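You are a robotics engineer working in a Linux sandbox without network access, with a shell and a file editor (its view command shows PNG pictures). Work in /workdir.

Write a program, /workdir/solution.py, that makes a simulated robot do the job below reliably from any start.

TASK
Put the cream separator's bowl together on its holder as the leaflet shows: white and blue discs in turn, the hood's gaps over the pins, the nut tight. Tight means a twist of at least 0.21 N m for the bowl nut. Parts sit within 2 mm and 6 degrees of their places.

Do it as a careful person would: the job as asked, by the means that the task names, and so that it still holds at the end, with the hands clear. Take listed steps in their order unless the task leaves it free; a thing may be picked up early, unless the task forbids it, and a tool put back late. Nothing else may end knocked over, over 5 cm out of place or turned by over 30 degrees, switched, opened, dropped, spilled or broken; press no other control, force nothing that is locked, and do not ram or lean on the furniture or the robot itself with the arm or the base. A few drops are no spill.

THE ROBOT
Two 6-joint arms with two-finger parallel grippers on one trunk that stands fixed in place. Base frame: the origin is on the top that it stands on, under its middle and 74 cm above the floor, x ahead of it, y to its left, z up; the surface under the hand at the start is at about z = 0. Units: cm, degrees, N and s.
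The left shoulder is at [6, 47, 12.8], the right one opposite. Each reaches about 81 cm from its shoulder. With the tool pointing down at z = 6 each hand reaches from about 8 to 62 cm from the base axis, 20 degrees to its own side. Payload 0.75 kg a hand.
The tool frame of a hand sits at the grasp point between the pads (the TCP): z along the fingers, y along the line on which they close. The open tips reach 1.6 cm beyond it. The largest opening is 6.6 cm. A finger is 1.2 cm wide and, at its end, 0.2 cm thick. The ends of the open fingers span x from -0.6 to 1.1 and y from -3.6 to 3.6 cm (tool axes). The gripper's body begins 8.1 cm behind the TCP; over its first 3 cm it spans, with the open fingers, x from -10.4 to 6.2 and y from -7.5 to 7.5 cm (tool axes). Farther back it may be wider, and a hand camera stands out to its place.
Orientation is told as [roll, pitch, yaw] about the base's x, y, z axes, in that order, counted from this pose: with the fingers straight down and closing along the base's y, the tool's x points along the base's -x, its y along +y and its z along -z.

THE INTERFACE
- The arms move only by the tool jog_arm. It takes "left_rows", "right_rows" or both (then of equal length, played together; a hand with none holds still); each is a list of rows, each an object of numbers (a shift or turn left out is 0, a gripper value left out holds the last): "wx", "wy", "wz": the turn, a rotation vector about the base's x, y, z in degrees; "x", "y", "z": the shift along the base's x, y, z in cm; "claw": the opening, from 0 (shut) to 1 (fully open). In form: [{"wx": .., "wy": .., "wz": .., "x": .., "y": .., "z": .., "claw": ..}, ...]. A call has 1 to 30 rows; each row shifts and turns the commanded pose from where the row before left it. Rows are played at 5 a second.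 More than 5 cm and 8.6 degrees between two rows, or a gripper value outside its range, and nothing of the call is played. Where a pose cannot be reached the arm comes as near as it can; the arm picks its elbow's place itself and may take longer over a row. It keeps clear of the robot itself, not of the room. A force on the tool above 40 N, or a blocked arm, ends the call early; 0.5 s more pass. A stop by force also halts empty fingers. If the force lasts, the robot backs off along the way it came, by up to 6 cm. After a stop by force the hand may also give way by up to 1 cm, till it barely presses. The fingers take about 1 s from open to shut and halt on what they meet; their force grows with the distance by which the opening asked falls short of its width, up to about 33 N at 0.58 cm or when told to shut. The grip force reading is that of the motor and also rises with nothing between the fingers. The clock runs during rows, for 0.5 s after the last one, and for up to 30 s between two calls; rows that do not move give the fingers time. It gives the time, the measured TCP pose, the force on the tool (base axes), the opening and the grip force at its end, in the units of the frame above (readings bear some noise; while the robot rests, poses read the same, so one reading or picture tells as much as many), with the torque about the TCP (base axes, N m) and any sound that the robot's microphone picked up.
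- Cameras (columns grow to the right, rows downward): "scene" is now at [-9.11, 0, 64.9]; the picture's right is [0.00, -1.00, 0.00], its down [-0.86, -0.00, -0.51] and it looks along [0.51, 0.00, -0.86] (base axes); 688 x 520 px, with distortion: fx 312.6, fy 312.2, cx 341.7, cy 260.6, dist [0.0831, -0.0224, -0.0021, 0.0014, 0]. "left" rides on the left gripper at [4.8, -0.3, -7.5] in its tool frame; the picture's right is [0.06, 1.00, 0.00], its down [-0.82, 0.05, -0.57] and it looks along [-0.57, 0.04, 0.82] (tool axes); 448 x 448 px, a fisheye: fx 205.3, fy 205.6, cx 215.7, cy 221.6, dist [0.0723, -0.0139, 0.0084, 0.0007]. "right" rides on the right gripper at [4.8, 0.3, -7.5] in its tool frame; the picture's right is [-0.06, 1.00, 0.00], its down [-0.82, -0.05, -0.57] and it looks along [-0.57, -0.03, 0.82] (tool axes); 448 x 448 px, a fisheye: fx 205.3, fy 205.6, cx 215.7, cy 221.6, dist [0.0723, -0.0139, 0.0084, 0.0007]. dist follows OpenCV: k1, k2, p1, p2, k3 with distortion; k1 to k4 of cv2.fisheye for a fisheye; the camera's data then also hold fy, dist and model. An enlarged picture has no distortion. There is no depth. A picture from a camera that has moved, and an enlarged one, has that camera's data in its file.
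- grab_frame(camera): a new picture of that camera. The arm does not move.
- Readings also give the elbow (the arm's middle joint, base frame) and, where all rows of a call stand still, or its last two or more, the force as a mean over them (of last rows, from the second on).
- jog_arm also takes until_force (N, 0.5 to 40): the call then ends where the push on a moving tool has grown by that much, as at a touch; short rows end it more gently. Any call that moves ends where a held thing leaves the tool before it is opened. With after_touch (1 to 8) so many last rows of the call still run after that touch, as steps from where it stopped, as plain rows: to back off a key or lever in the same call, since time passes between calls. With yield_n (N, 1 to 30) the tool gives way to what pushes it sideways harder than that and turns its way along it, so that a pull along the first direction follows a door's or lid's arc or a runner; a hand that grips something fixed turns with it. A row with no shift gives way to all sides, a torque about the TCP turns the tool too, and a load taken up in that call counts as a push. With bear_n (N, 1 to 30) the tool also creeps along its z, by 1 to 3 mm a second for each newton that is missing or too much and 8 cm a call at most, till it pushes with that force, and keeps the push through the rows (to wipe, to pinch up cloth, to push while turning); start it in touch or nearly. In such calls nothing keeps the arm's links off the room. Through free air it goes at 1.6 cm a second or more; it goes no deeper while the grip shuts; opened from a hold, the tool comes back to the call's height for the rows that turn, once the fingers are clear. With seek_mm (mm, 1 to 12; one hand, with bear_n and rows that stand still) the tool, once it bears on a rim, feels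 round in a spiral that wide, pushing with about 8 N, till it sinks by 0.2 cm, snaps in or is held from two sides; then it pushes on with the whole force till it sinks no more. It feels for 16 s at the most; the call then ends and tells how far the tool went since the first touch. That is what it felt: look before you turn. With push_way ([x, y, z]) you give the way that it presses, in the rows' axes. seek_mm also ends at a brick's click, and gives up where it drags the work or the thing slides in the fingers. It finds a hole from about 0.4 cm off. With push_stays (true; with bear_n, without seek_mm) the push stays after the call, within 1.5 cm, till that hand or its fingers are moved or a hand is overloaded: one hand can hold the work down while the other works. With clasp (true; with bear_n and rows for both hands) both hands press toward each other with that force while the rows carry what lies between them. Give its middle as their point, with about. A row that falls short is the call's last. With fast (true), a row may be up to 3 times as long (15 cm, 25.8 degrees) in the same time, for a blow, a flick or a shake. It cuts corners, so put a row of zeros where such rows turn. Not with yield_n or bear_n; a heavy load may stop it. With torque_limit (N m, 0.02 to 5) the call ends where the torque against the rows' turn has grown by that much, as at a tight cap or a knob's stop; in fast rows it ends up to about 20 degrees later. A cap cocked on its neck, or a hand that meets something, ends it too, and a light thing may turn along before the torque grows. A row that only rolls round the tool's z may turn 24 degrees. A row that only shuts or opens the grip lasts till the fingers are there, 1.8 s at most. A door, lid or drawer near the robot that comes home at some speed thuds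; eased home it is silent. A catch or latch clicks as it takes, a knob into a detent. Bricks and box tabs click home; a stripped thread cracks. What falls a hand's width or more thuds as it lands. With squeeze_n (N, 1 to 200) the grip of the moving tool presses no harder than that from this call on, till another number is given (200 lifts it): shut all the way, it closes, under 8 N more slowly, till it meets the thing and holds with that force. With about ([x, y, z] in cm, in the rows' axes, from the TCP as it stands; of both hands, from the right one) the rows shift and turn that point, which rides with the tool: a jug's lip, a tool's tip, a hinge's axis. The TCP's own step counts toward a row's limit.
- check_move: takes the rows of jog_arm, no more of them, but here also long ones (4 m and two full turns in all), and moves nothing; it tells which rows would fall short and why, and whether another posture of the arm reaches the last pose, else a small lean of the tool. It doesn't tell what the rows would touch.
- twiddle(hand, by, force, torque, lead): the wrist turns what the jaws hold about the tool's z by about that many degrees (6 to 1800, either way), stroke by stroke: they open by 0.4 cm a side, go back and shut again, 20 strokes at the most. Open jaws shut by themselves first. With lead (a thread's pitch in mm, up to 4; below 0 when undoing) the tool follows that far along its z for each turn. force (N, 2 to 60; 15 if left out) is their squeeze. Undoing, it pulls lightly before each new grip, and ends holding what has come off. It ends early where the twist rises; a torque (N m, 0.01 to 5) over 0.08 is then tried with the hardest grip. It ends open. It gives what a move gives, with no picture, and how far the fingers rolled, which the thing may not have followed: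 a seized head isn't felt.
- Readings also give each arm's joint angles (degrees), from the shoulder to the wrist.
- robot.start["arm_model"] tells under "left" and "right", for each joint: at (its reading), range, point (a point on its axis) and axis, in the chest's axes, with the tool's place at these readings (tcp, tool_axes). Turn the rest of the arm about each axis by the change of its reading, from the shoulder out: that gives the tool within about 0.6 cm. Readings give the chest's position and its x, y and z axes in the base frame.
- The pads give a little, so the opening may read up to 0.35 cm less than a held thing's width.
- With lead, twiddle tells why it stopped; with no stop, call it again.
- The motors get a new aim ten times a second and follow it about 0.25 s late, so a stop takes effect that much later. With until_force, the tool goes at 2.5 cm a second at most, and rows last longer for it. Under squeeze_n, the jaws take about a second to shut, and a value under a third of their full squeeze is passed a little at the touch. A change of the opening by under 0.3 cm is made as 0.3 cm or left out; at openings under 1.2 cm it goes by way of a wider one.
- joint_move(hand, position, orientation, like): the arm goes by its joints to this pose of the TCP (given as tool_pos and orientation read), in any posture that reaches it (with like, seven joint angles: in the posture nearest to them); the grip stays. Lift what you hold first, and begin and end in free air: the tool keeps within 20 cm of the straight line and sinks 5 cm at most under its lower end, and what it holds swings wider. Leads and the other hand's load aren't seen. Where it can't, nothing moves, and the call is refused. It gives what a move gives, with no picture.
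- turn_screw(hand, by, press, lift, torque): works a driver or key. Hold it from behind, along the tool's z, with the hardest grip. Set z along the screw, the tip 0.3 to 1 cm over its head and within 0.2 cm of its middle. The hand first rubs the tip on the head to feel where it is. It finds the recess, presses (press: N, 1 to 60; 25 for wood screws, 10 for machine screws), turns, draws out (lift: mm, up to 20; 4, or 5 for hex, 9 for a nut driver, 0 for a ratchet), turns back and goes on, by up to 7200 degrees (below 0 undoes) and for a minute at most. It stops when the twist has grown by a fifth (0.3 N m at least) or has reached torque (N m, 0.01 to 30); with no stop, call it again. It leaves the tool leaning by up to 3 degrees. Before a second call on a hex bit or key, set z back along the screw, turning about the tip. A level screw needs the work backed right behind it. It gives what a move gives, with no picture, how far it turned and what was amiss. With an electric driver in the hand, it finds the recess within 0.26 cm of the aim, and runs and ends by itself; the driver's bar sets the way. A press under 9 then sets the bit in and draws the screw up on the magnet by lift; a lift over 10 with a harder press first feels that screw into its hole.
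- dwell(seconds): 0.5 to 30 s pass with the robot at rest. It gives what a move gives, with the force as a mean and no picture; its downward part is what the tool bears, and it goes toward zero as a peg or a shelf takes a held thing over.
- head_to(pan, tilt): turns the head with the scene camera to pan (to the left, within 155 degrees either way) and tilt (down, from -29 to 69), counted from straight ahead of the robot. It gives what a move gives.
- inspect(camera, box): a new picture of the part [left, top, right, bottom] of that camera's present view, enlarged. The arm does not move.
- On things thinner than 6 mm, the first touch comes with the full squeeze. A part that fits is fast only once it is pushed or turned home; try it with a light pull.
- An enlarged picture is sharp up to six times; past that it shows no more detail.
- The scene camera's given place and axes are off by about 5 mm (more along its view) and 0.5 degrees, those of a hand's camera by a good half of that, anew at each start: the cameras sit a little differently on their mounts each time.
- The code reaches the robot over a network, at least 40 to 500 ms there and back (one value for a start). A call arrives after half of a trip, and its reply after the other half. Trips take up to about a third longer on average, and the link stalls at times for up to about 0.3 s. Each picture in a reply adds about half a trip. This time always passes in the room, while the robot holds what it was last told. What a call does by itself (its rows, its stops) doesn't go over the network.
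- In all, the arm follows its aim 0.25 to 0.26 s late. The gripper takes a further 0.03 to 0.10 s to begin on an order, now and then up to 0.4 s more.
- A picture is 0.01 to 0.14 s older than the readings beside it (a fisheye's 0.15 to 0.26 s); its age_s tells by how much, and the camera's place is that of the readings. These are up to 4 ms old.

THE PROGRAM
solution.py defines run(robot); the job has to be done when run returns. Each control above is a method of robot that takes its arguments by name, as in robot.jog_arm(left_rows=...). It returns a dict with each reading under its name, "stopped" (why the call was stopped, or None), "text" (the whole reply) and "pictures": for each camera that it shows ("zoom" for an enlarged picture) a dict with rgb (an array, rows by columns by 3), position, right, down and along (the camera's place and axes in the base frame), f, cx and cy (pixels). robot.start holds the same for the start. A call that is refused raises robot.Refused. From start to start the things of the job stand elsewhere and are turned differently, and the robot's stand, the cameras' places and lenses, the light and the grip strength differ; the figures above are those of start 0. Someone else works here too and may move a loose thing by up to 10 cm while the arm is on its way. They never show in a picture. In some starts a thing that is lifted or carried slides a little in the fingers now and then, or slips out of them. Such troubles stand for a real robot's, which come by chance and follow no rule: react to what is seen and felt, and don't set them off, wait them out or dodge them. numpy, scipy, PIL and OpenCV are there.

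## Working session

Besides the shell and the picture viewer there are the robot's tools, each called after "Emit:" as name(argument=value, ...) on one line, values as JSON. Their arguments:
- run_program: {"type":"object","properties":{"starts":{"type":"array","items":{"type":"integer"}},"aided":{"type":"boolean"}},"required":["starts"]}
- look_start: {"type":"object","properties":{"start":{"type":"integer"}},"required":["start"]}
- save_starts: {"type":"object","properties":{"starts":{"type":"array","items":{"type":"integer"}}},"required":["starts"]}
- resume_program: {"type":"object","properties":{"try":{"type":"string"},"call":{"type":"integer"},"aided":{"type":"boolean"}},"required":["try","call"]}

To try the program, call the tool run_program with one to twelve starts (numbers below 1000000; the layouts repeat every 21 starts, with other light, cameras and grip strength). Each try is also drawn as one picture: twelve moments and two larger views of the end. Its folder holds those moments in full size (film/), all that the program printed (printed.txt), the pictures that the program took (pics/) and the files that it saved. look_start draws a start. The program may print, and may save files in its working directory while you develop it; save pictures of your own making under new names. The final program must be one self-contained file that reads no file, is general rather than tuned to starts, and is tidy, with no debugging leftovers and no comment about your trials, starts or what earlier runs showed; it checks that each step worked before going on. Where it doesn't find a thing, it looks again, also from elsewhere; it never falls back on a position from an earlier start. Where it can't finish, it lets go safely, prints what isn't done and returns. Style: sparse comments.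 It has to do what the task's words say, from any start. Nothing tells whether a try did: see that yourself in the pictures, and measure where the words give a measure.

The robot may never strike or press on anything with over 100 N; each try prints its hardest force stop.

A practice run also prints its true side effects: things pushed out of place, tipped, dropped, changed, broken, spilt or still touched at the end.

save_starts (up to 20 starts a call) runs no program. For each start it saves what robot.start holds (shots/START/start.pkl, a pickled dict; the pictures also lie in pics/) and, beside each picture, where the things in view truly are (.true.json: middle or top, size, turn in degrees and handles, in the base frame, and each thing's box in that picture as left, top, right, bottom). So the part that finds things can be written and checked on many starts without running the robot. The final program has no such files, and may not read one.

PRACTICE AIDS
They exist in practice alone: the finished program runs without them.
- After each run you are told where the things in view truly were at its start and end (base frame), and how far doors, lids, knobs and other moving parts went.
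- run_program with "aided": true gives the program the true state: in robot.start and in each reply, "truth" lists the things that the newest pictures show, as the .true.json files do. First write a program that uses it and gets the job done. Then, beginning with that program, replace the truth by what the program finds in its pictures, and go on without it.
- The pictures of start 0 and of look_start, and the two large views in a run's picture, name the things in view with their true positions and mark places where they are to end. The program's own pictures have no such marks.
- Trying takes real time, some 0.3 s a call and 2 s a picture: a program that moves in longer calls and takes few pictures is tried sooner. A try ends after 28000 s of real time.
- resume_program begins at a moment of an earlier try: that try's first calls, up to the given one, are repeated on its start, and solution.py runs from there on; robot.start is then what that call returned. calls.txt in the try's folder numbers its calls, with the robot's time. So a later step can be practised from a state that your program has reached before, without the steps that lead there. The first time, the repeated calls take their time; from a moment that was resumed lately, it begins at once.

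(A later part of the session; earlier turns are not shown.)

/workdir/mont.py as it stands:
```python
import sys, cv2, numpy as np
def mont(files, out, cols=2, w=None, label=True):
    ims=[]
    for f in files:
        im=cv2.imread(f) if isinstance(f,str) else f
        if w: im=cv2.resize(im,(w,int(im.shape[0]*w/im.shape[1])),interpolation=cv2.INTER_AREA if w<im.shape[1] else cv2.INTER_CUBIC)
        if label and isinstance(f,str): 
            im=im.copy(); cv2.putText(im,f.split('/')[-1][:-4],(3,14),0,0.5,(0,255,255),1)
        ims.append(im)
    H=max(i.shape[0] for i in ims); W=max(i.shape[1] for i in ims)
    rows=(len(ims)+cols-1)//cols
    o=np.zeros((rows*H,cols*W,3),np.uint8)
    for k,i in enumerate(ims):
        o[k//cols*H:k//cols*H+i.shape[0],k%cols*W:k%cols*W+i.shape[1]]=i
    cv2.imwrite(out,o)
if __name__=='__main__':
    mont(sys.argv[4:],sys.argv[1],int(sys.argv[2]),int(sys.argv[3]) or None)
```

```bash
cd /workdir && cat devlog.py faults.py mk.sh sh.sh ed.py; ls; ls runs | tail -30
```

```text
# ---- development only
import pickle,time,sys,os,traceback
cv2.setNumThreads(1)
LOG=[]; TXT=[]; LASTL=[]
np.set_printoptions(precision=2,suppress=True,linewidth=170)
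OUT=open('log.pkl','wb')
def log(tag,**k):
    pickle.dump(dict(tag=tag,**k),OUT)
    if tag=='fit': LOG.append(dict(tag=tag,**k))
def load(path):
    f=open(path,'rb'); L=[]
    while f.peek(1): L.append(pickle.load(f))
    return L
def say(*a): TXT.append(f'{SPY.n} {SPY.t:.0f}s '+' '.join(map(str,a)))
_print=print
def print(*a): say('PRINT',*a); _print(SPY.n,*a)
def pack(r):
    return dict(r,pictures={k:dict(p,rgb=cv2.imencode('.png',p['rgb'])[1]) for k,p in (r.get('pictures') or {}).items()})
def unpack(r):
    return dict(r,pictures={k:dict(p,rgb=cv2.imdecode(p['rgb'],1)) for k,p in r['pictures'].items()})
class Spy:
    def __init__(s,robot,replay=None):
        s.robot=robot; s.start=robot.start; s.Refused=robot.Refused; s.old=[]
        if replay:
            L=load(f'/workdir/runs/{replay[0]}/log.pkl'); s.start=unpack(L[0]['r']); s.old=[l for l in L if l['tag']=='call' and l['n']<=replay[1]]
        s.truth=s.start.get('truth'); s.n=0; s.t=0; log('start',r=pack(s.start))
    def __getattr__(s,name):
        f=getattr(s.robot,name)
        def g(**k):
            if s.n<len(s.old):
                assert s.old[s.n]['name']==name,(s.n,name); r=unpack(s.old[s.n]['r'])
            else: r=f(**k)
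            s.n+=1; s.t=r.get('t',s.t)
            if r.get('pictures'):
                s.truth=r.get('truth')
                for p in r['pictures'].values(): p['n']=s.n
            if name=='check_move' and 'short' in r['text']: say('CHECK',r['text'][:260])
            if name=='jog_arm':
                extra=[l for l in r['text'].split('\n') if not any(l.startswith(w) for w in ('t:','left_','right_','chest','head pan','left joints','right joints'))]
                if extra: say('TEXT',extra)
            log('call',name=name,k=k,r=pack(r),n=s.n); return r
        return g
_vinit=View.__init__
def vinit(s,p): _vinit(s,p); s.n=p.get('n',0)
View.__init__=vinit
def label(b): return b.kind.name if b.kind else 'holder' if b.shape is HOLDER else 'leaflet' if b.shape is LEAFLET else 'board' if len(b.shape.solids)==6 else '?'
_fit=fit
def fit(view,bodies,*a,**k):
    r=_fit(view,bodies,*a,**k)
    log('fit',n=view.n,cam=view.T.copy(),hand=view.hand,bodies=[(label(b),b.T.copy(),b.held,b.support,b.seen) for b in bodies]); return r
TN={'base':('bowl base',5.3),'cone':('distributor cone',2.85),'hood':('bowl hood',3.6),'nut':('bowl nut',.65),'ring':('sealing ring',.2),'white disc':('white disc',1),'blue disc':('blue disc',1),'top disc':('red top disc',1.7)}
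def tell(b,T):
    name,h=TN[b.kind.name]; c=apply(T,UP*h); txt=f'{b.kind.name} s{b.support:.2f} L{getattr(b,"L",0):.2f} {T[:3,3]} y{deg(yaw_of(T)):.0f} t{tilt_of(T):.1f}'
    ts=[t for t in SPY.truth or [] if t['name']==name]
    if ts:
        t=min(ts,key=lambda t:norm(c-t['centre'])); txt+=f" true {t['centre']} err {c-t['centre']} y{t['yaw']:.0f} t{t['tilt']}"
    return txt
_like=likeness
def likeness(v,b,o=()):
    b.L=_like(v,b,o); LASTL.append(b.L); return b.L
def around(cls,name,after):
    f=getattr(cls,name)
    def g(s,*a,**k):
        r=None
        try: r=f(s,*a,**k); return r
        finally:
            try: after(s,r,*a,**k)
            except Exception as e: say('logerr',name,repr(e))
    setattr(cls,name,g)
def _watch(s,r,arm,part=None,turn=0):
    f=[l for l in LOG[-40:] if l['tag']=='fit' and l['bodies'][0][0]=='holder'][-1]; seen=sum(b[4] for b in f['bodies']); g=gap(arm.T,arm.forward(arm.q+arm.usual_offset)[0])
    say(f'watch#{f["n"]} seen {seen} sup {sum(b[4]*b[3] for b in f["bodies"])/max(seen,1):.2f} jump {deg(norm(g[:3])):.1f} {g[3:]}',*(['| held',tell(arm.held,arm.T@arm.held.T)] if arm.held else []))
around(Job,'watch',_watch)
around(Job,'sight',lambda s,r,arm,part,reach: say('sight',reach,tell(part,part.T)))
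around(Job,'see_nut',lambda s,r,arm,nut,turn: say('nut',tell(nut,nut.T)))
around(Job,'within_reach',lambda s,r,arm,way: r or say('unreachable',arm.side,round(deg(arm.twist(way[-1]))),np.round(arm.wrist_angles(way[-1])),way[-1][:3,3]))
around(Job,'choose_grip',lambda s,r,part,habit: say('grip',part.kind.name,r and f'{r[0].side} twist {deg(wrap(r[1]-r[0].bearing(part.p))):.0f} lean {r[2]}'))
around(Job,'pick',lambda s,r,part: say('picked',s.arm.opening,s.arm.held and (tell(s.arm.held,s.arm.T@s.arm.held.T),s.arm.held.p)))
around(Job,'calibrate',lambda s,r,arm: say('calibrated',arm.side,arm.usual_offset,[(b[0],round(float(b[3]),2),int(b[4])) for b in [l for l in LOG if l['tag']=='fit'][-1]['bodies']],round(deg(yaw_of(s.room.holder.T)),1)))
around(Job,'lower',lambda s,r,arm,z,turn=0: say(f'lowered to {z:.2f} {turn}:',r and round(r,2),arm.reply[arm.side+'_wrist_force']))
around(Room,'survey',lambda s,r,pan=0: say('survey',pan,s.holder.p,*[f'{b.kind.name} {b.support:.2f} {b.p.round(1)} t{tilt_of(b.T):.0f}' for b in s.parts if 'disc' not in b.kind.name or not b.sure or s.astray(b)],len(s.parts)))
around(Arm,'claw',lambda s,r,o,f=None: say('claw',o,s.opening,s.reply[s.side+'_finger_force']))
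around(Arm,'roll',lambda s,r,a,*b,**k: say(f'roll {a:.0f} twist {deg(s.twist(s.T)):.0f}',s.opening,s.reply[s.side+'_wrist_force'],s.reply[s.side+'_wrist_torque']))
def _rs(s,r,arm,view,part,others,play):
    tr={t['name']:np.array(t['centre']) for t in SPY.truth or []}
    if part.shape is RING: say('ring seated',r,(part.p-s.room.holder.p)[:2],f'L {part.support:.2f}',*(['true',(tr['sealing ring']-tr['bowl base'])[:2],tr['sealing ring'][2]] if 'sealing ring' in tr and 'bowl base' in tr else []))
    else: say('seated',r,tell(part,part.T),'sup',[l for l in LOG if l['tag']=='fit'][-1]['bodies'][0][3])
around(Job,'seated',_rs)
around(Job,'ease_ring',lambda s,r,ring: say('eased ring',s.arm.side))
around(Job,'put_back',lambda s,r,arm: say('put back',s.taken.p,round(tilt_of(s.taken.T))))
around(Job,'free_spot',lambda s,r,arm: say('spot',r and (r[0][:3,3],round(deg(arm.twist(r[0]))),np.round(arm.wrist_angles(r[0])),r[1],np.round(righting(arm.held.T)))))
_run=run
def run(robot):
    global SPY
    SPY=Spy(robot,globals().get('REPLAY')); t0=time.process_time()
    try: _run(SPY)
    except Exception: print(traceback.format_exc()[-700:])
    finally:
        OUT.close(); open('log.txt','w').write('\n'.join(TXT)+'\n'); _print(f'end: {SPY.n} calls {SPY.t:.0f}s cpu {time.process_time()-t0:.0f}')

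# ---- development only: practice faults, to exercise the recovery
import random
FAULT={}
def plan():
    if not FAULT:
        r=random.Random(str(SPY.start['left_tool_pos'])+str(SPY.start['pictures']['left']['f'])); FAULT['r']=r
        a=r.uniform(0,6.28); FAULT['ring']=r.choice(RING_OFF)*np.array([np.cos(a),np.sin(a),0]) if RING_OFF else None
        FAULT['drops']=dict(r.sample(DROPS,NDROPS)); print('faults',FAULT['ring'],FAULT['drops'])
    return FAULT
_follow=Arm.follow
def follow(s,way,free=True,opening=None):
    F=plan(); h=s.held
    if h:
        h.moves=getattr(h,'moves',0)+1
        if F['drops'].get(h.kind.name)==h.moves:
            del F['drops'][h.kind.name]
            _follow(s,way[:int(len(way)*F['r'].uniform(.3,.8))+1],False)
            s.play([s.command]*2,3.5 if h.shape is RING else min(6.6,s.opening+1.5)); s.play([s.command]*3); s.play([s.command]*2,h.grip.shut)
            raise Trouble(f'FAULT dropped {h.kind.name} at {(s.T@h.T)[:3,3]}')
    _follow(s,way,free,opening)
Arm.follow=follow
_let_go=Job.let_go
def let_go(s,arm):
    F=plan()
    if arm.held.shape is RING and F['ring'] is not None and s.room.off_axis(arm.T[:3,3])<3 and arm.T[2,3]<7:
        d=F['ring']; F['ring']=None; T=raised(arm.T,1 if norm(d)>.35 else .2); arm.move(T); arm.move(nudged(T,np.r_[0,0,0,d]))
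    _let_go(s,arm)
Job.let_go=let_go
_put_on=Job.put_on
def put_on(s,arm):
    global righting
    F=plan()
    if 'flips' not in F: F['flips']=set(F['r'].sample([k for k in FLIPS if k not in F['drops']],NFLIPS)); print('flips',F['flips'])
    h=arm.held
    if h.kind.name in F['flips']:
        F['flips'].remove(h.kind.name); old=righting; righting=lambda T:(-88 if 'disc' in h.kind.name else -70,0)
        try: G,_=s.free_spot(arm)
        finally: righting=old
        s.travel(arm,raised(G,3)); arm.move(G); arm.play([arm.command]*2,6.6); arm.play([arm.command]*5); arm.move(raised(G,8)); arm.play([arm.command]*2,0)
        raise Trouble(f'FAULT flipped {h.kind.name} at {G[:3,3]}')
    _put_on(s,arm)
Job.put_on=put_on
#!/bin/sh
cd /workdir
if [ "$1" = final ]; then cat src/[a-z]_*.py > solution.py; else cat src/[a-z]_*.py devlog.py > solution.py; fi
if [ -n "$2" ]; then echo "REPLAY=('$1',$2)" >> solution.py; fi
python3 -m py_compile solution.py && wc -l solution.py
#!/bin/sh
awk -v a=$2 -v b=$3 '$1>=a && $1<=b' /workdir/runs/$1/log.txt | grep -v "TEXT \['stops so far[^']*'\]$" | sed 's/; the commanded pose is now the measured one//; s/(the readings are from after the stop)//; s/  */ /g' | cut -c1-${4:-215}
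def sub(path,a,b):
    s=open(path).read(); assert s.count(a)==1,(path,a,s.count(a)); open(path,'w').write(s.replace(a,b))
G,P,V,A,R,J=['src/'+n+'.py' for n in('a_geom','b_parts','c_view','d_arm','e_room','f_job')]
__pycache__
armdata.pkl
brass.pkl
col.pkl
dev.py
devlog.py
ed.py
exp2.py
explib.py
fake.py
faults.py
fing.py
fing2.py
hy.py
kin.py
kin2.py
lay.py
lv.py
m1.py
m2.py
m3.py
mk.sh
mont.py
o1.txt
o2.txt
pics
replay.py
ridge.pkl
ridge0.pkl
ridge1.pkl
rooms.pkl
rp.py
rp2.py
runs
sc.py
sh.py
sh.sh
shape.py
sheet.py
shots
solution.py
src
src_014
src_016
src_017
src_018
src_019
src_020
start0
t1.py
t10.py
t11.py
t12.py
t13.py
t14.py
t15.py
t16.py
t17.py
t18.py
t18b.py
t19.py
t2.py
t20.py
t21.py
t22.py
t23.py
t24.py
t25.py
t26.py
t27.py
t28.py
t29.py
t3.py
t30.py
t31.py
t32.py
t33.py
t34.py
t35.py
t36.py
t37.py
t38.py
t39.py
t4.py
t40.py
t41.py
t42.py
t43.py
t44.py
t45.py
t5.py
t6.py
t7.py
t8.py
t9.py
tt.py
vis0.py
x3.py
x4.py
x5.py
x6.py
x7.py
017_start56
017_start57
018_start37
018_start38
018_start43
018_start45
018_start47
018_start48
018_start49
018_start52
018_start56
018_start57
019_start37
019_start38
019_start47
019_start48
019_start52
019_start57
020_start58
020_start59
020_start60
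020_start61
020_start63
020_start64
020_start65
020_start66
020_start67
020_start68
020_start69
020_start70
```

```bash
cd /workdir && ./sh.sh 020_start65 60 310 170 | grep -v "^[0-9]* [0-9]*s TEXT" | head -90
```

```text
63 112s survey 0 [26.52 -4.99 0. ] cone 0.77 [13.5 8.1 -0.1] t0 hood 0.79 [ 41.1 -25.1 0.8] t1 nut 0.78 [ 43.5 -42.8 0.1] t0 ring 0.68 [ 28.1 -52.1 1.6] t0 14
71 116s survey 25 [26.52 -4.99 0. ] cone 0.77 [13.5 8.1 -0.1] t0 hood 0.79 [ 41.1 -25.1 0.8] t1 nut 0.78 [ 43.5 -42.8 0.1] t0 ring 0.68 [ 28.1 -52.1 1.6] t0 14
79 119s survey -25 [26.52 -4.99 0. ] cone 0.77 [13.5 8.1 -0.1] t0 hood 0.79 [ 41.1 -25.1 0.8] t1 nut 0.78 [ 43.5 -42.8 0.1] t0 ring 0.77 [ 28. -52.1 1.5] t0 14
80 119s grip ring right twist 3 lean 0
82 126s sight 2.5 ring s0.75 L0.59 [ 27.44 -51.99 0.85] y0 t1.6 true [27.5, -51.9, 1.5] err [-0.07 -0.08 -0.45] y-88 t0
83 126s grip ring right twist 3 lean 0
86 130s sight 0.8 ring s0.67 L0.59 [ 27.29 -51.95 0.94] y-0 t0.8 true [27.5, -51.9, 1.5] err [-0.21 -0.05 -0.36] y-88 t0
90 135s claw 6.0 5.65 0.1
92 137s picked 5.65 ('ring s0.88 L0.89 [ 27.21 -52.03 5.06] y-0 t0.0 true [27.3, -51.9, 5.7] err [-0.09 -0.13 -0.44] y-89 t0', array([0.2 , 0.01, 1.65]))
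96 148s PRINT Setback: FAULT dropped ring at [ 33.29 -41.08 21.24]
100 152s claw 4.4 4.58 0.1
110 164s survey 0 [26.52 -4.99 0. ] cone 0.77 [13.5 8.1 -0.1] t0 hood 0.79 [ 41.1 -25.1 0.8] t1 nut 0.78 [ 43.5 -42.8 0.1] t0 ring 0.29 [ 20.3 -27.7 1.3] t0 14
110 164s PRINT Setback: the ring is not in its seat
112 168s claw 4.4 4.58 0.1
120 169s survey 0 [26.52 -4.99 0. ] cone 0.77 [13.5 8.1 -0.1] t0 hood 0.79 [ 41.1 -25.1 0.8] t1 nut 0.78 [ 43.5 -42.8 0.1] t0 ring 0.29 [ 20.3 -27.7 1.3] t0 14
128 206s survey 25 [26.52 -4.99 0. ] cone 0.77 [13.5 8.1 -0.1] t0 hood 0.79 [ 41.1 -25.1 0.8] t1 nut 0.78 [ 43.5 -42.8 0.1] t0 ring 0.44 [ 29.6 -27.3 2.8] t10 14
136 242s survey -25 [26.52 -4.99 0. ] cone 0.77 [13.5 8.1 -0.1] t0 hood 0.79 [ 41.1 -25.1 0.8] t1 nut 0.78 [ 43.5 -42.8 0.1] t0 ring 0.72 [ 33.3 -40.9 0.9] t10 14
137 242s grip ring right twist -3 lean 0
139 280s sight 2.5 ring s0.65 L0.35 [ 32.92 -41.05 0.36] y-0 t10.1 true [32.9, -40.9, 0.9] err [ 0.04 -0.18 -0.34] y-66 t11
139 280s picked 4.58 None
139 280s PRINT Setback: the ring is not where it was seen
141 290s claw 4.4 4.58 0.1
151 298s survey 0 [26.52 -4.99 0. ] cone 0.77 [13.5 8.1 -0.1] t0 hood 0.79 [ 41.1 -25.1 0.8] t1 nut 0.78 [ 43.5 -42.8 0.1] t0 ring 0.69 [38.6 9.6 0.5] t3 14
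152 298s grip ring left twist -121 lean 20
155 346s sight 2.5 ring s0.60 L0.79 [36.55 9.42 -0.1 ] y-0 t4.7 true [32.9, -40.9, 0.9] err [ 3.63 50.32 -0.8 ] y-66 t11
156 346s grip ring left twist 41 lean 20
159 360s sight 2.5 ring s0.58 L0.63 [38.4 9.38 -0.29] y-0 t4.4 true [32.9, -40.9, 0.9] err [ 5.49 50.28 -0.99] y-66 t11
159 360s grip ring None
159 360s picked 4.35 None
159 360s PRINT Setback: the ring lies out of reach
161 364s claw 4.4 4.35 0.1
172 377s survey 0 [26.52 -4.99 0. ] cone 0.77 [13.5 8.1 -0.1] t0 hood 0.79 [ 41.1 -25.1 0.8] t1 nut 0.78 [ 43.5 -42.8 0.1] t0 ring 0.50 [38.7 9.6 0.5] t3 14
180 410s survey 25 [26.52 -4.99 0. ] cone 0.77 [13.5 8.1 -0.1] t0 hood 0.79 [ 41.1 -25.1 0.8] t1 nut 0.78 [ 43.5 -42.8 0.1] t0 ring 0.64 [ 22.1 -38.5 -0.3] t5 14
188 449s survey -25 [26.52 -4.99 0. ] cone 0.77 [13.5 8.1 -0.1] t0 hood 0.79 [ 41.1 -25.1 0.8] t1 nut 0.78 [ 43.5 -42.8 0.1] t0 ring 0.64 [ 22.1 -38.5 -0.3] t5 14
220 618s CHECK right hand would fall short: row 16, 17, 18, 19, 20 (row 16: the arm would meet the other arm; short by 1.3 cm and 2.0 degrees; no clear posture reaches th
220 618s unreachable right 0 [102. 0.] [24.6 -7.11 19. ]
221 618s grip ring right twist -78 lean -10
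225 650s sight 2.5 ring s1.00 L0.00 [ 20.5 -37.26 -0.72] y-0 t5.1 true [32.9, -40.9, 0.9] err [-12.38 3.64 -1.43] y-66 t11
225 650s picked 4.47 None
225 650s PRINT Setback: the ring is not where it was seen
227 657s claw 4.4 4.47 0.1
237 666s survey 0 [26.52 -4.99 0. ] cone 0.77 [13.5 8.1 -0.1] t0 hood 0.79 [ 41.1 -25.1 0.8] t1 nut 0.78 [ 43.5 -42.8 0.1] t0 ring 0.51 [ 21.7 -37.9 0.4] t5 14
245 702s survey 25 [26.52 -4.99 0. ] cone 0.77 [13.5 8.1 -0.1] t0 hood 0.79 [ 41.1 -25.1 0.8] t1 nut 0.78 [ 43.5 -42.8 0.1] t0 ring 0.51 [ 21.7 -37.9 0.4] t5 14
253 738s survey -25 [26.52 -4.99 0. ] cone 0.77 [13.5 8.1 -0.1] t0 hood 0.79 [ 41.1 -25.1 0.8] t1 nut 0.78 [ 43.5 -42.8 0.1] t0 ring 0.51 [ 21.7 -37.9 0.4] t5 14
285 882s CHECK right hand would fall short: row 16, 17, 18, 19, 20 (row 16: the arm would meet the other arm; short by 1.3 cm and 2.0 degrees; no clear posture reaches th
285 882s unreachable right 0 [102. 0.] [24.6 -7.11 19. ]
286 882s grip ring right twist -80 lean -10
290 908s sight 2.5 ring s0.00 L0.00 [ 20.95 -37.47 -0.81] y0 t4.7 true [32.9, -40.9, 0.9] err [-11.94 3.41 -1.51] y-66 t11
290 908s picked 4.55 None
290 908s PRINT Setback: the ring is not where it was seen
292 913s claw 4.4 4.55 0.0
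302 923s survey 0 [26.52 -4.99 0. ] cone 0.77 [13.5 8.1 -0.1] t0 hood 0.79 [ 41.1 -25.1 0.8] t1 nut 0.78 [ 43.5 -42.8 0.1] t0 ring 0.48 [38.6 9.6 0.5] t3 14
310 954s survey 25 [26.52 -4.99 0. ] cone 0.77 [13.5 8.1 -0.1] t0 hood 0.79 [ 41.1 -25.1 0.8] t1 nut 0.78 [ 43.5 -42.8 0.1] t0 ring 0.48 [38.6 9.6 0.5] t3 14
```

```bash
cd /workdir && ./sh.sh 020_start64 330 385 220; echo; ./sh.sh 020_start67 510 560 220
```

```text
330 835s claw 6.6 6.6 0.1
332 838s watch#332 seen 261 sup 0.76 jump 0.1 [-0.01 0.04 0.19]
332 838s seated True white disc s0.88 L0.88 [ 21.44 -10.21 5.04] y7 t0.3 true [21.6, -10.1, 6.0] err [-0.16 -0.11 0.04] y-83 t0 sup 0.8333333333333334
333 838s grip blue disc left twist 5 lean 20
338 860s sight 2.5 blue disc s0.80 L0.91 [28.8 13.85 1.65] y-4 t0.4 true [28.9, 13.9, 3.0] err [-0.09 -0.05 -0.35] y-91 t0
339 860s grip blue disc left twist -5 lean 20
342 868s sight 0.8 blue disc s0.60 L0.72 [28.74 13.87 1.7 ] y-4 t1.6 true [28.9, 13.9, 3.0] err [-0.14 -0.05 -0.3 ] y-91 t0
344 874s claw 0.0 5.87 12.9
346 876s picked 5.84 ('blue disc s0.65 L0.86 [28.77 13.85 5.44] y-4 t3.9 true [28.9, 14.0, 7.0] err [-0.09 -0.2 -0.56] y-91 t0', array([0.32, 0.02, 1.42]))
348 884s watch#348 seen 250 sup 0.61 jump 0.1 [-0.01 0.08 -0.06] | held blue disc s0.63 L0.82 [ 21.39 -10.14 13.34] y-19 t0.3 true [21.5, -9.9, 14.8] err [-0.11 -0.25 -0.46] y-106 t3
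351 890s watch#351 seen 265 sup 0.60 jump 0.1 [-0.03 0.06 -0.02] | held blue disc s0.61 L0.82 [ 21.36 -10.19 12.39] y-19 t0.1 true [21.5, -9.9, 13.9] err [-0.14 -0.29 -0.51] y-106 t4
353 894s watch#353 seen 394 sup 0.55 jump 0.1 [ 0.01 0.05 -0.01] | held blue disc s0.39 L0.44 [ 21.46 -10.49 7.15] y-20 t17.8 true [21.6, -10.0, 8.3] err [-0.19 -0.19 -0.2 ] y-108 t18
353 894s lowered to 5.90 (0, 0, 0): 7.15 [0.3, -0.7, 7.7]
353 894s PRINT Setback: the blue disc has slid too far in the fingers
363 918s claw 6.6 6.6 0.0
364 921s put back [28.74 13.87 1.7 ] 2
364 921s PRINT Setback: the blue disc needs another grip
366 924s claw 6.6 6.6 0.1
368 926s grip blue disc left twist 16 lean 20
370 933s sight 2.5 blue disc s0.78 L0.92 [28.94 23.03 1.65] y-1 t0.7 true [29.0, 23.1, 3.0] err [-0.05 -0.08 -0.35] y-91 t0
371 933s grip blue disc left twist 16 lean 20
376 944s sight 0.8 blue disc s0.74 L0.76 [28.88 23.05 1.72] y-1 t0.8 true [29.0, 23.1, 3.0] err [-0.11 -0.05 -0.28] y-91 t0
379 951s claw 0.0 5.89 11.9
381 954s picked 5.89 ('blue disc s0.64 L0.88 [28.95 23.03 5.58] y-0 t3.2 true [29.0, 23.1, 7.2] err [-0. -0.1 -0.62] y-90 t0', array([0.46, 0.03, 1.42]))
384 964s watch#384 seen 258 sup 0.62 jump 0.1 [-0.02 0.04 -0.04] | held blue disc s0.76 L0.86 [ 21.32 -10.13 13.3 ] y-46 t3.8 true [21.5, -9.9, 14.6] err [-0.2 -0.16 -0.3 ] y-136 t3

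512 1616s watch#512 seen 286 sup 0.76 jump 0.0 [-0. 0.03 0.06] | held white disc s0.74 L0.73 [26.61 -4.92 12.27] y-7 t0.1 true [26.4, -4.9, 13.5] err [ 0.21 -0.02 -0.23] y-90 t1
514 1618s watch#514 seen 294 sup 0.69 jump 0.0 [-0.01 0.06 0.05] | held white disc s0.79 L0.74 [26.61 -5.09 12.4 ] y-7 t0.2 true [26.5, -5.1, 13.6] err [ 0.11 0.01 -0.2 ] y-90 t1
516 1622s watch#516 seen 468 sup 0.58 jump 0.1 [ 0.04 -0.01 0.09] | held white disc s0.63 L0.72 [26.43 -4.98 6.33] y-7 t4.5 true [26.4, -5.1, 7.5] err [ 0.1 0.14 -0.18] y-93 t8
516 1622s lowered to 5.56 (0, 0, 0): 6.33 [0.3, -1.8, 3.5]
518 1626s watch#518 seen 297 sup 0.67 jump 0.1 [0.05 0.03 0.06] | held white disc s0.57 L0.67 [26.59 -4.99 12.59] y-7 t0.9 true [26.5, -5.1, 13.8] err [ 0.11 0.12 -0.21] y-92 t6
523 1632s watch#523 seen 304 sup 0.66 jump 0.1 [0.05 0.02 0.06] | held white disc s0.52 L0.66 [26.72 -5.16 12.5 ] y-7 t3.2 true [26.5, -5.2, 13.7] err [ 0.17 0.07 -0.2 ] y-91 t6
526 1635s watch#526 seen 280 sup 0.75 jump 0.0 [0.02 0.07 0.06] | held white disc s0.51 L0.67 [26.57 -5.08 12.42] y-7 t0.6 true [26.4, -5.2, 13.6] err [ 0.17 0.13 -0.18] y-92 t8
528 1639s watch#528 seen 401 sup 0.49 jump 0.0 [0.01 0. 0.06] | held white disc s0.51 L0.67 [26.61 -5.49 6.49] y-7 t1.0 true [26.4, -5.1, 8.2] err [ 0.2 -0.38 -0.71] y-89 t26
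528 1639s lowered to 5.56 (0, 0, 0): None [0.7, -2.3, 11.3]
528 1639s PRINT Setback: the white disc has left the fingers
532 1644s claw 6.6 6.59 0.2
534 1646s watch#534 seen 257 sup 0.61 jump 0.1 [-0.06 0.19 0.23]
534 1646s seated True white disc s0.93 L0.93 [26.58 -5.1 5.08] y-7 t0.6 true [26.5, -5.1, 6.0] err [0.09 0.01 0.08] y-84 t0 sup 0.922077922077922
535 1646s grip blue disc right twist -4 lean 10
539 1665s sight 2.5 blue disc s0.95 L0.90 [ 26.88 -18.05 1.77] y0 t0.4 true [27.0, -17.8, 3.0] err [-0.11 -0.25 -0.23] y-84 t0
540 1665s grip blue disc right twist -4 lean 10
544 1671s sight 0.8 blue disc s0.75 L0.81 [ 26.94 -18.14 1.84] y-0 t0.2 true [27.0, -17.8, 3.0] err [-0.06 -0.34 -0.16] y-84 t0
546 1675s claw 0.0 5.92 10.1
548 1677s picked 5.92 ('blue disc s0.91 L0.84 [ 26.98 -18.09 5.9 ] y0 t1.4 true [27.0, -17.8, 7.1] err [-0.03 -0.31 -0.2 ] y-84 t0', array([ 0.11, -0.01, 1.2 ]))
550 1682s watch#550 seen 251 sup 0.80 jump 0.1 [ 0.04 -0.02 0.03] | held blue disc s0.78 L0.82 [26.58 -5.17 13.39] y14 t0.7 true [26.4, -5.1, 14.6] err [ 0.18 -0.06 -0.21] y-71 t1
553 1686s watch#553 seen 260 sup 0.82 jump 0.1 [ 0.05 -0. 0.03] | held blue disc s0.81 L0.83 [26.67 -5.12 12.42] y14 t0.1 true [26.5, -5.0, 13.6] err [ 0.17 -0.12 -0.18] y-71 t1
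555 1689s watch#555 seen 301 sup 0.63 jump 0.1 [0.02 0.11 0.02] | held blue disc s0.83 L0.85 [26.67 -4.99 5.82] y14 t1.7 true [26.5, -4.9, 7.1] err [ 0.19 -0.11 -0.28] y-71 t1
555 1689s lowered to 5.90 (0, 0, 0): 5.82 [0.3, 1.1, 2.8]
557 1692s claw 6.6 6.59 0.0
559 1695s watch#559 seen 230 sup 0.77 jump 0.1 [ 0.04 -0.01 0.18]
559 1695s seated True blue disc s0.78 L0.78 [26.55 -5.1 5.3 ] y14 t0.4 true [26.5, -5.0, 6.3] err [ 0.06 -0.1 -0. ] y-71 t0 sup 0.84
560 1695s grip white disc right twist -7 lean 20
```

```bash
cd /workdir && export OMP_NUM_THREADS=1 && cat lv.py t38.py t44.py t45.py && python3 lv.py 020_start65 3 1.4 -139 139 -155
```

```text
from dev import *
import os
def unpack(r): return dict(r,pictures={k:dict(p,rgb=cv2.imdecode(p['rgb'],1)) for k,p in r['pictures'].items()})
def load(path):
    f=open(path,'rb'); L=[]
    while f.peek(1): L.append(pickle.load(f))
    return L[0] if len(L)==1 else L
class Run:
    def __init__(s,run):
        s.L=load(f'runs/{run}/log.pkl'); s.calls={l['n']:l for l in s.L if l['tag']=='call'}
        s.fits={}
        for l in s.L:
            if l['tag']=='fit': s.fits.setdefault(l['n'],[]).append(l)
    def reply(s,n):
        while s.calls[n]['name']!='jog_arm': n-=1
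        return s.calls[n]['r']
    def pic(s,n):
        while not s.calls[n]['r']['pictures']: n-=1
        return n
    def get(s,n):
        n=s.pic(n); r=unpack(s.calls[n]['r']); v=View(list(r['pictures'].values())[0]); v.n=n; v.truth=r.get('truth'); B={}; side=s.calls[n]['k']['camera']
        for f in s.fits.get(n,[]):
            v.T=f['cam'].copy(); v.hand=f['hand']
            for i,(name,T,held,*_) in enumerate(f['bodies']):
                k=KINDS.get(name); sh=k.shape if k else HOLDER if name=='holder' else board(1 if i==1 else -1) if name=='board' else None
                if sh: B[name,i,len(f['bodies'])]=Body(sh,T.copy(),kind=k,held=held)
        cov=[Body(fingers(s.reply(n)[side+'_opening'])[0],np.eye(4),held=True)] if side!='scene' else []
        return v,list(B.values()),cov
def out(ims,cols):
    if os.path.exists('pics/a.png'): os.remove('pics/a.png')
    mont(ims,'pics/a.png',cols)
def show(run,ns,cols=3,z=1.2):
    R=Run(run); ims=[]
    for n in ns:
        v,B,c=R.get(abs(n)); im=draw(v,B if n>0 else [],c,z=z*448/v.rgb.shape[1]); cv2.putText(im,f'{v.n}',(3,14),0,.5,(0,255,255)); ims.append(im)
    out(ims,cols)
if __name__=='__main__':
    show(sys.argv[1],[int(a) for a in sys.argv[4:]],int(sys.argv[2]),float(sys.argv[3]))
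from lv import *
import time
def test(run,ns,name,truthname):
    R=Run(run); views=[]; cov=[]
    for n in ns:
        if R.calls[n]['k']['camera']=='scene': v=View(unpack(R.calls[n]['r'])['pictures']['zoom']); v.truth=R.calls[n]['r'].get('truth')
        else: v,B,cov=R.get(n)
        views.append(v)
    room=Room(None,[]); room.fallen={KINDS[name]}; t0=time.time()
    tr={tuple(t['centre']):t for v in views for t in v.truth or [] if t['name']==truthname}
    on=[t for t in tr.values() if name!='ring' and abs(t['centre'][2]-3)<.15 and t['tilt']<3]
    for t in on: b=Body(DISC,upright(np.array(t['centre'])-UP),kind=KINDS[name]); b.sure=True; room.parts.append(b)
    f=room.search(views,KINDS[name],1,cov)
    print(run,ns[0],'true',[(t['centre'],t['tilt']) for t in tr.values() if t not in on],'%.0fs'%(time.time()-t0))
    print('    ',*['%.2f %s t%.0f |'%(b.support,apply(b.T,UP*b.kind.height/2).round(1),tilt_of(b.T)) for b in f])
if __name__=='__main__':
    test('019_start38',range(115,121),'ring','sealing ring')
    test('019_start38',range(123,129),'ring','sealing ring')
    test('019_start38',[101],'ring','sealing ring')
    test('019_start38',[322],'ring','sealing ring')
    test('019_start57',range(144,150),'white disc','white disc')
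    for n in(200,204,279,315): test('019_start57',[n],'white disc','white disc')
from t38 import *
test('019_start47',range(391,397),'white disc','white disc')
for n in(444,447,454): test('019_start47',[n],'white disc','white disc')
for n in(345,350): test('019_start37',[n],'blue disc','blue disc')
test('019_start48',[157],'white disc','white disc')
from lv import *
run=sys.argv[1]; R=Run(run); ims=[]
for n in map(int,sys.argv[3:]):
    n=R.pic(n); r=unpack(R.calls[n]['r']); p=list(r['pictures'].values())[0]; im=p['rgb'].copy(); t=[t for t in r['truth'] if t['name']==sys.argv[2]]
    print(n,R.calls[n]['k'],[{k:v for k,v in x.items() if k in('centre','yaw','tilt','box','foot_top_z')} for x in t])
    im=cv2.resize(im,None,fx=520/im.shape[0],fy=520/im.shape[0]); im=np.pad(im,((0,0),(0,688-im.shape[1]),(0,0))) if im.shape[1]<688 else im[:,:688]
    cv2.putText(im,str(n),(3,14),0,.5,(0,255,255)); ims.append(im[...,::-1].copy())
out(ims,3)
```

View /workdir/pics/a.png

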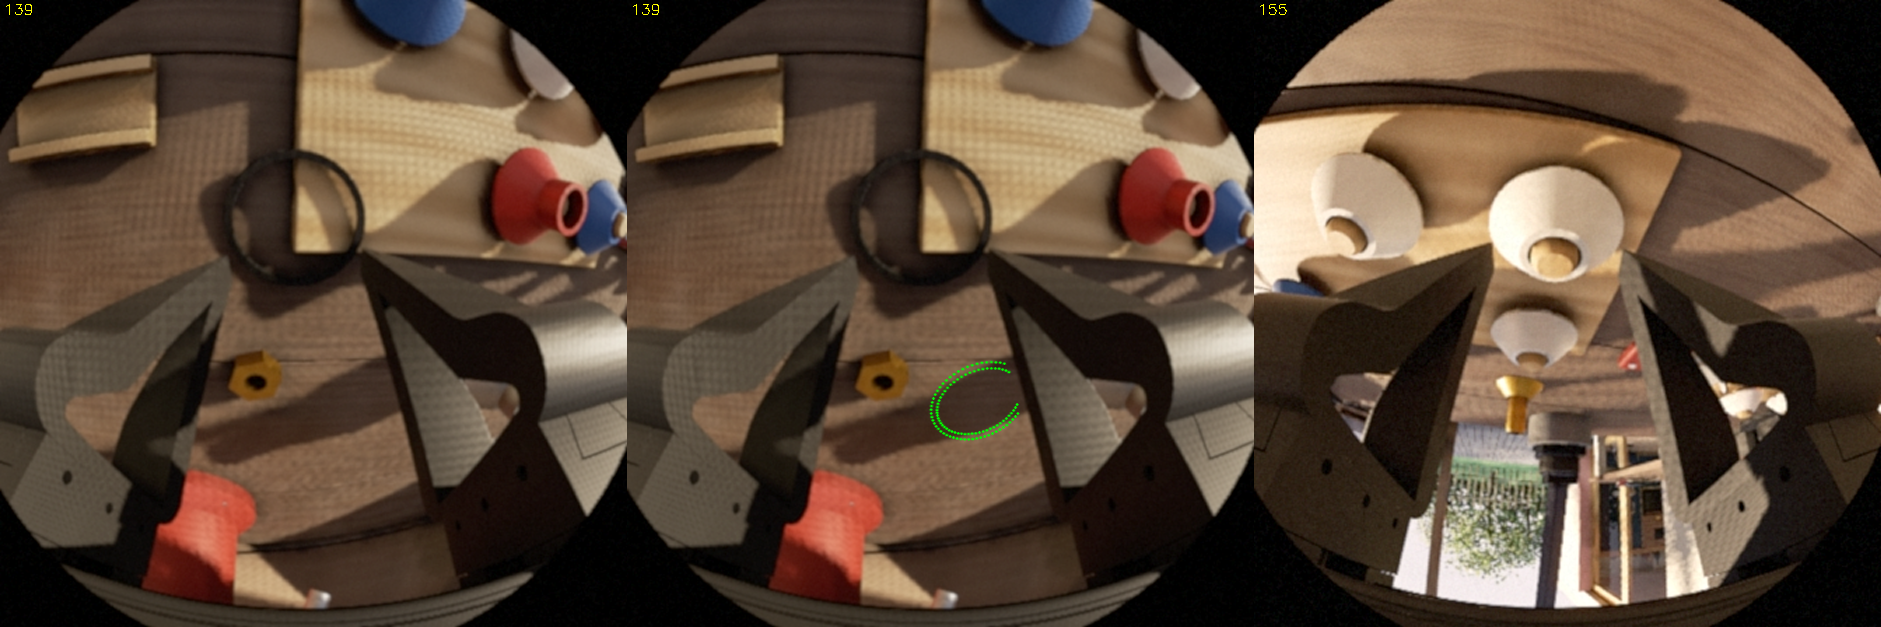

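```bash
cd /workdir && export OMP_NUM_THREADS=1 && cat dev.py | head -60; cat t40.py; ./sh.sh 020_start58 20 130 200 | grep -v TEXT | head -50
```

```text
import glob,pickle,json,sys
for _f in sorted(glob.glob('/workdir/src/[a-f]_*.py')): exec(compile(open(_f).read(),_f,'exec'))
from mont import mont
np.set_printoptions(precision=2,suppress=True,linewidth=170)
def draw(v,bodies,cover=(),z=2,gamma=.8,crop=None):
    im=cv2.resize((255*(v.rgb[...,::-1]/255.)**gamma).astype(np.uint8),None,fx=z,fy=z,interpolation=cv2.INTER_CUBIC)
    al=[]
    for b in bodies:
        X,D,E=v.outline(b,[*bodies,*cover])
        if not len(X): continue
        uv=v.project(apply(v.place(b),X)); al.append(uv)
        for u in uv: cv2.circle(im,tuple(np.round(((u+.5)*z-.5)*8).astype(int)),6,(255,0,255) if b.held else (0,255,0),-1,cv2.LINE_AA,3)
    if crop is not None:
        c=(v.project(np.array(crop[0],float))*z).astype(int); h=crop[1]
        im=cv2.getRectSubPix(im,(2*h,2*h),(float(c[0]),float(c[1])))
    return im
def ori(o): return Rotation.from_euler('xyz',o,degrees=True).as_matrix()@np.diag([-1.,1,-1])
def shapefit(make,p0,obs,sig,reaches=(5,4,3,3,2,2,2),free=None):
    """obs: list of (view, fn(shape)->(bodies, index of body, camera sigma, cover))"""
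    p=np.array(p0,float)
    for reach in reaches:
        A=np.diag(1/np.array(sig)**2); B=-A@(p-p0)
        for v,bodies,idx,cam,cover in obs:
            for i in idx: bodies[i].shape=make(p)
            fit(v,bodies,cam,cover,(reach,reach))
            for i in idx:
                b=bodies[i]; T=v.place(b); eye=apply(inv(T),v.T[:3,3])
                X,D,E=v.outline(b,[*bodies,*cover])
                if len(X)<5: continue
                uv,n=v.normals(T,X,D); off,st=v.crossings(uv,n,reach)
                w=np.minimum(st,1.5)**.7*(st>.12)/(1+(off/(.4*reach))**2)**2; k=np.arange(len(X)),w.argmax(1); off,w=off[k],w[k]
                J=[]
                for j in range(len(p)):
                    s=make(p+1e-3*np.eye(len(p))[j]); s.solids=[]
                    X1,_,E1=s.edges(eye,v.f[0]); d=norm(X[:,None]-X1[None],axis=2)+9*(E[:,None]!=E1[None]); X1=X1[d.argmin(1)]
                    J.append(np.where(d.min(1)<.01,((v.project(apply(T,X1))-uv)*n).sum(1)*1e3,0))
                J=np.array(J).T
                if free is not None:
                    W=apply(T,X); g=np.stack([((v.project(W+e)-uv)*n).sum(1) for e in np.eye(3)*1e-3],1)*1e3
                    K=np.c_[np.cross(W-T[:3,3],g),g][:,free]; J=J-K@np.linalg.lstsq(K*np.sqrt(w)[:,None],J*np.sqrt(w)[:,None],rcond=1e-6)[0]
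                A+=J.T@(J*w[:,None]); B+=J.T@(w*off)
        p=p+np.linalg.solve(A,B)
    return p,np.sqrt(np.diag(inv(A)))
from lv import *
import glob,re
part=int(sys.argv[1])
class A:
    def enlarged(s,v,p): return v
def old(v,b,o):
    T=v.place(b); X,D,_=v.outline(b,o)
    return v.agreement(*v.normals(T,X,D),0).mean() if len(X)>=12 else 0
for d in sorted(glob.glob('runs/01[6789]_*'))[part::2]:
    run=d[5:]; R=Run(run); lines=open(d+'/log.txt').read().split('\n'); o={'survey':[],'sight':[],'held':[],'seat':[]}
    ns=[n for n,c in sorted(R.calls.items()) if c['name']=='inspect' and c['k']['camera']=='scene'][:6]
    views=[View(unpack(R.calls[n]['r'])['pictures']['zoom']) for n in ns]
    tr=[t for n in ns for t in R.calls[n]['r'].get('truth') or [] if t['name']=='sealing ring']
    o['survey']=['%.2f(%.1f)'%(b.support,norm((b.p-tr[0]['centre'])[:2]) if tr else -1) for b in find(views,KINDS['ring'],1.3,(0,),2)]
    for l in lines:
        if not l: continue
        n=int(l.split()[0])
        if ' sight ' in l and ' ring ' in l or 'held ring' in l or ('picked' in l and 'ring' in l):
            n=R.pic(n); v,B,c=R.get(n)
            f=[f for f in R.fits.get(n,[]) if f['bodies'][0][0]=='ring']
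            if not f: continue
            b=f[-1]['bodies'][0]; ring=Body(RING,b[1],kind=KINDS['ring'],held=b[2]); oth=c+[b for b in B if b.shape is not RING]
            o['held' if b[2] else 'sight'].append('%.2f/%.2f'%(likeness(v,ring,oth),old(v,ring,oth)))
        if 'ring seated' in l and not run.startswith('016'):
            n=R.pic(n); F=R.fits[n]; r=unpack(R.calls[n]['r']); v=View(r['pictures']['zoom']); v.T=F[0]['cam'].copy(); v.hand=F[0]['hand']; side=R.calls[n]['k']['camera']
            tr={t['name']:t for t in r['truth']}
            W=[f for f in R.fits[R.pic(n-1)] if f['bodies'][0][0]=='holder'][-1]['bodies']
            holder=Body(HOLDER,W[0][1]); base=Body(BASE,W[1][1].copy(),spread(0,1,.15,0),KINDS['base']); c=[Body(fingers(R.reply(n)[side+'_opening'])[0],np.eye(4),held=True)]
            ring=Body(RING,upright((*holder.p[:2],3.2)),spread(0,0,.2,0),KINDS['ring'])
            Job.see_ring(A(),v,ring,[holder,base]+c)
            o['seat'].append('%.2f/%.2f(z%.1f)'%(ring.support,old(v,ring,[holder,base]+c),tr['sealing ring']['centre'][2] if 'sealing ring' in tr else -1))
    print(run,*[k+': '+' '.join(x[:5] if k!='held' else sorted(x)[:2]) for k,x in o.items()],flush=True)
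20 54s calibrated left [-0.66 -2.63 4.44 6.33 -5.06 0.89] [('holder', 0.77, 231), ('board', 1.0, 25), ('board', 0.88, 194)] 90.0
21 54s grip base left twist -55 lean 25
25 63s sight 2.5 base s0.71 L0.68 [30.31 35.71 -1.22] y65 t1.3 true [31.2, 36.3, 5.3] err [-0.87 -0.71 -1.22] y-116 t0
26 63s grip base left twist -55 lean 25
30 69s sight 0.8 base s0.69 L0.69 [29.95 35.81 -0.97] y63 t2.2 true [31.2, 36.3, 5.3] err [-1.21 -0.69 -0.97] y-116 t0
33 73s claw 0.0 1.26 32.9
36 75s picked 1.26 ('base s0.70 L0.67 [30.03 35.81 2.9 ] y65 t1.9 true [31.0, 36.4, 9.3] err [-0.95 -0.76 -1.1 ] y-116 t0', array([2.38, 0.03, 6.01]))
36 75s PRINT flips {'base'}
37 75s spot (array([29. , 36. , 6.89]), 56, array([106., 22.]), True, array([-70, 0]))
44 94s PRINT Setback: FAULT flipped base at [29. 36. 6.89]
48 100s claw 3.5 3.51 0.1
49 100s PRINT Setback: the base is not in its seat
51 133s claw 3.5 3.51 0.1
52 133s grip base left twist 62 lean -45
54 142s sight 2.5 base s0.20 L-0.08 [30.37 49.74 6.97] y-2 t126.6 true [27.7, 40.8, 2.4] err [6.11 6.42 1.41] y-57 t110
54 142s picked 6.59 None
54 142s PRINT Setback: the base is not where it was seen
56 175s claw 6.6 6.59 0.1
66 184s survey 0 [ 20.84 -10.46 0. ] ring 0.84 [ 18.5 -56.9 1.3] t0 cone 0.77 [37.4 9.5 -0.5] t1 hood 0.68 [ 30.7 -47.4 1.1] t13 nut 0.89 [ 43.8 -36. -0.1] t0 base 0.66 [21.4 36.7 5.1] t117 15
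67 184s grip base left twist 73 lean -30
70 223s sight 2.5 base s0.76 L0.36 [23.84 52.8 5.96] y7 t83.8 true [27.7, 40.8, 2.4] err [-9.06 11.14 4.13] y-57 t110
71 223s grip base left twist -9 lean 0
74 264s sight 2.5 base s0.40 L0.17 [17.15 55.09 6.28] y-60 t98.0 true [27.7, 40.8, 2.4] err [-10.53 9.04 3.14] y-57 t110
75 264s CHECK left hand would fall short: row 19, 20 (row 19: the arm would meet the robot's body; short by 2.8 cm and 1.0 degrees; no clear posture reaches the last pose from here)
75 264s unreachable left -104 [ 77. 148.] [17.17 49.88 6.49]
76 264s CHECK left hand would fall short: row 17, 18 (row 17: the arm would meet the robot's body; short by 2.8 cm and 1.0 degrees; no clear posture reaches the last pose from here)
76 264s unreachable left 75 [76. 32.] [17.17 50.09 6.37]
77 264s CHECK left hand would fall short: row 16 (row 16: the arm would meet the robot's body; short by 0.5 cm and 0.0 degrees; no clear posture reaches the last pose from here)
77 264s unreachable left -99 [80. 27.] [17.18 48.88 6.21]
78 264s CHECK left hand would fall short: row 20, 21 (row 20: the arm would meet the robot's body; short by 3.2 cm and 1.0 degrees; no clear posture reaches the last pose from here)
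78 264s unreachable left -105 [ 82. 158.] [17.17 50.13 6.38]
79 264s CHECK left hand would fall short: row 18, 19 (row 18: the arm would meet the robot's body; short by 0.6 cm and 0.0 degrees; no clear posture reaches the last pose from here)
79 264s unreachable left 80 [ 80. 152.] [17.18 49.05 6.38]
80 264s CHECK left hand would fall short: row 23, 24 (row 23: the arm would meet the robot's body; short by 3.0 cm and 1.0 degrees; no clear posture reaches the last pose from here)
80 264s unreachable left 74 [82. 21.] [17.17 50.3 6.21]
81 264s CHECK left hand would fall short: row 14, 15 (row 14: the arm would meet the robot's body; short by 2.7 cm and 1.0 degrees; no clear posture reaches the last pose from here)
81 264s unreachable left -103 [ 71. 130.] [17.18 49.62 6.53]
82 264s CHECK left hand would fall short: row 18, 19 (row 18: the arm would meet the robot's body; short by 2.6 cm and 1.0 degrees; no clear posture reaches the last pose from here)
82 264s unreachable left 76 [71. 49.] [17.17 49.85 6.47]
82 264s grip base None
82 264s picked 3.51 None
82 264s PRINT Setback: the base lies out of reach
84 302s claw 3.5 3.51 0.0
93 308s survey 0 [ 20.84 -10.46 0. ] ring 0.84 [ 18.5 -56.9 1.3] t0 cone 0.77 [37.4 9.5 -0.5] t1 hood 0.68 [ 30.7 -47.4 1.1] t13 nut 0.89 [ 43.8 -36. -0.1] t0 base 0.66 [21.4 36.7 5.1] t117 15
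94 308s grip base left twist 72 lean -30
97 347s sight 2.5 base s0.85 L0.55 [21.59 53.77 5.04] y3 t88.2 true [27.7, 40.8, 2.4] err [-11.4 12.66 2.81] y-57 t110
98 347s CHECK left hand would fall short: row 19, 20 (row 19: the arm would meet the robot's body; short by 2.1 cm and 1.0 degrees; no clear posture reaches the last pose from here)
98 347s unreachable left -29 [71. 18.] [16.31 53.46 6.18]
99 347s CHECK left hand would fall short: row 19 (row 19: the arm would meet the robot's body; short by 2.5 cm and 1.0 degrees; no clear posture reaches the last pose from here)
99 347s unreachable left -29 [65. 29.] [16.05 53.45 6.22]
```

```bash
cd /workdir && export OMP_NUM_THREADS=1 && python3 t45.py 020_start58 "bowl base" 49 54 70 97 63 66
```

```text
49 {'camera': 'left'} [{'centre': [27.7, 40.8, 2.4], 'yaw': -57.0, 'tilt': 110, 'foot_top_z': [-3.7, 8.5]}]
54 {'camera': 'left'} [{'centre': [27.7, 40.8, 2.4], 'yaw': -57.0, 'tilt': 110, 'foot_top_z': [-3.7, 8.5]}]
70 {'camera': 'left', 'box': [302, 172, 448, 317]} [{'centre': [27.7, 40.8, 2.4], 'yaw': -57.0, 'tilt': 110, 'foot_top_z': [-3.7, 8.5]}]
97 {'camera': 'left', 'box': [302, 168, 448, 313]} [{'centre': [27.7, 40.8, 2.4], 'yaw': -57.0, 'tilt': 110, 'foot_top_z': [-3.7, 8.5]}]
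63 {'camera': 'scene', 'box': [0, 277, 250, 488]} [{'centre': [27.7, 40.8, 2.4], 'yaw': -57.0, 'tilt': 110, 'foot_top_z': [-3.7, 8.5]}]
66 {'camera': 'scene', 'box': [0, 171, 267, 321]} [{'centre': [27.7, 40.8, 2.4], 'yaw': -57.0, 'tilt': 110, 'foot_top_z': [-3.7, 8.5]}]
```

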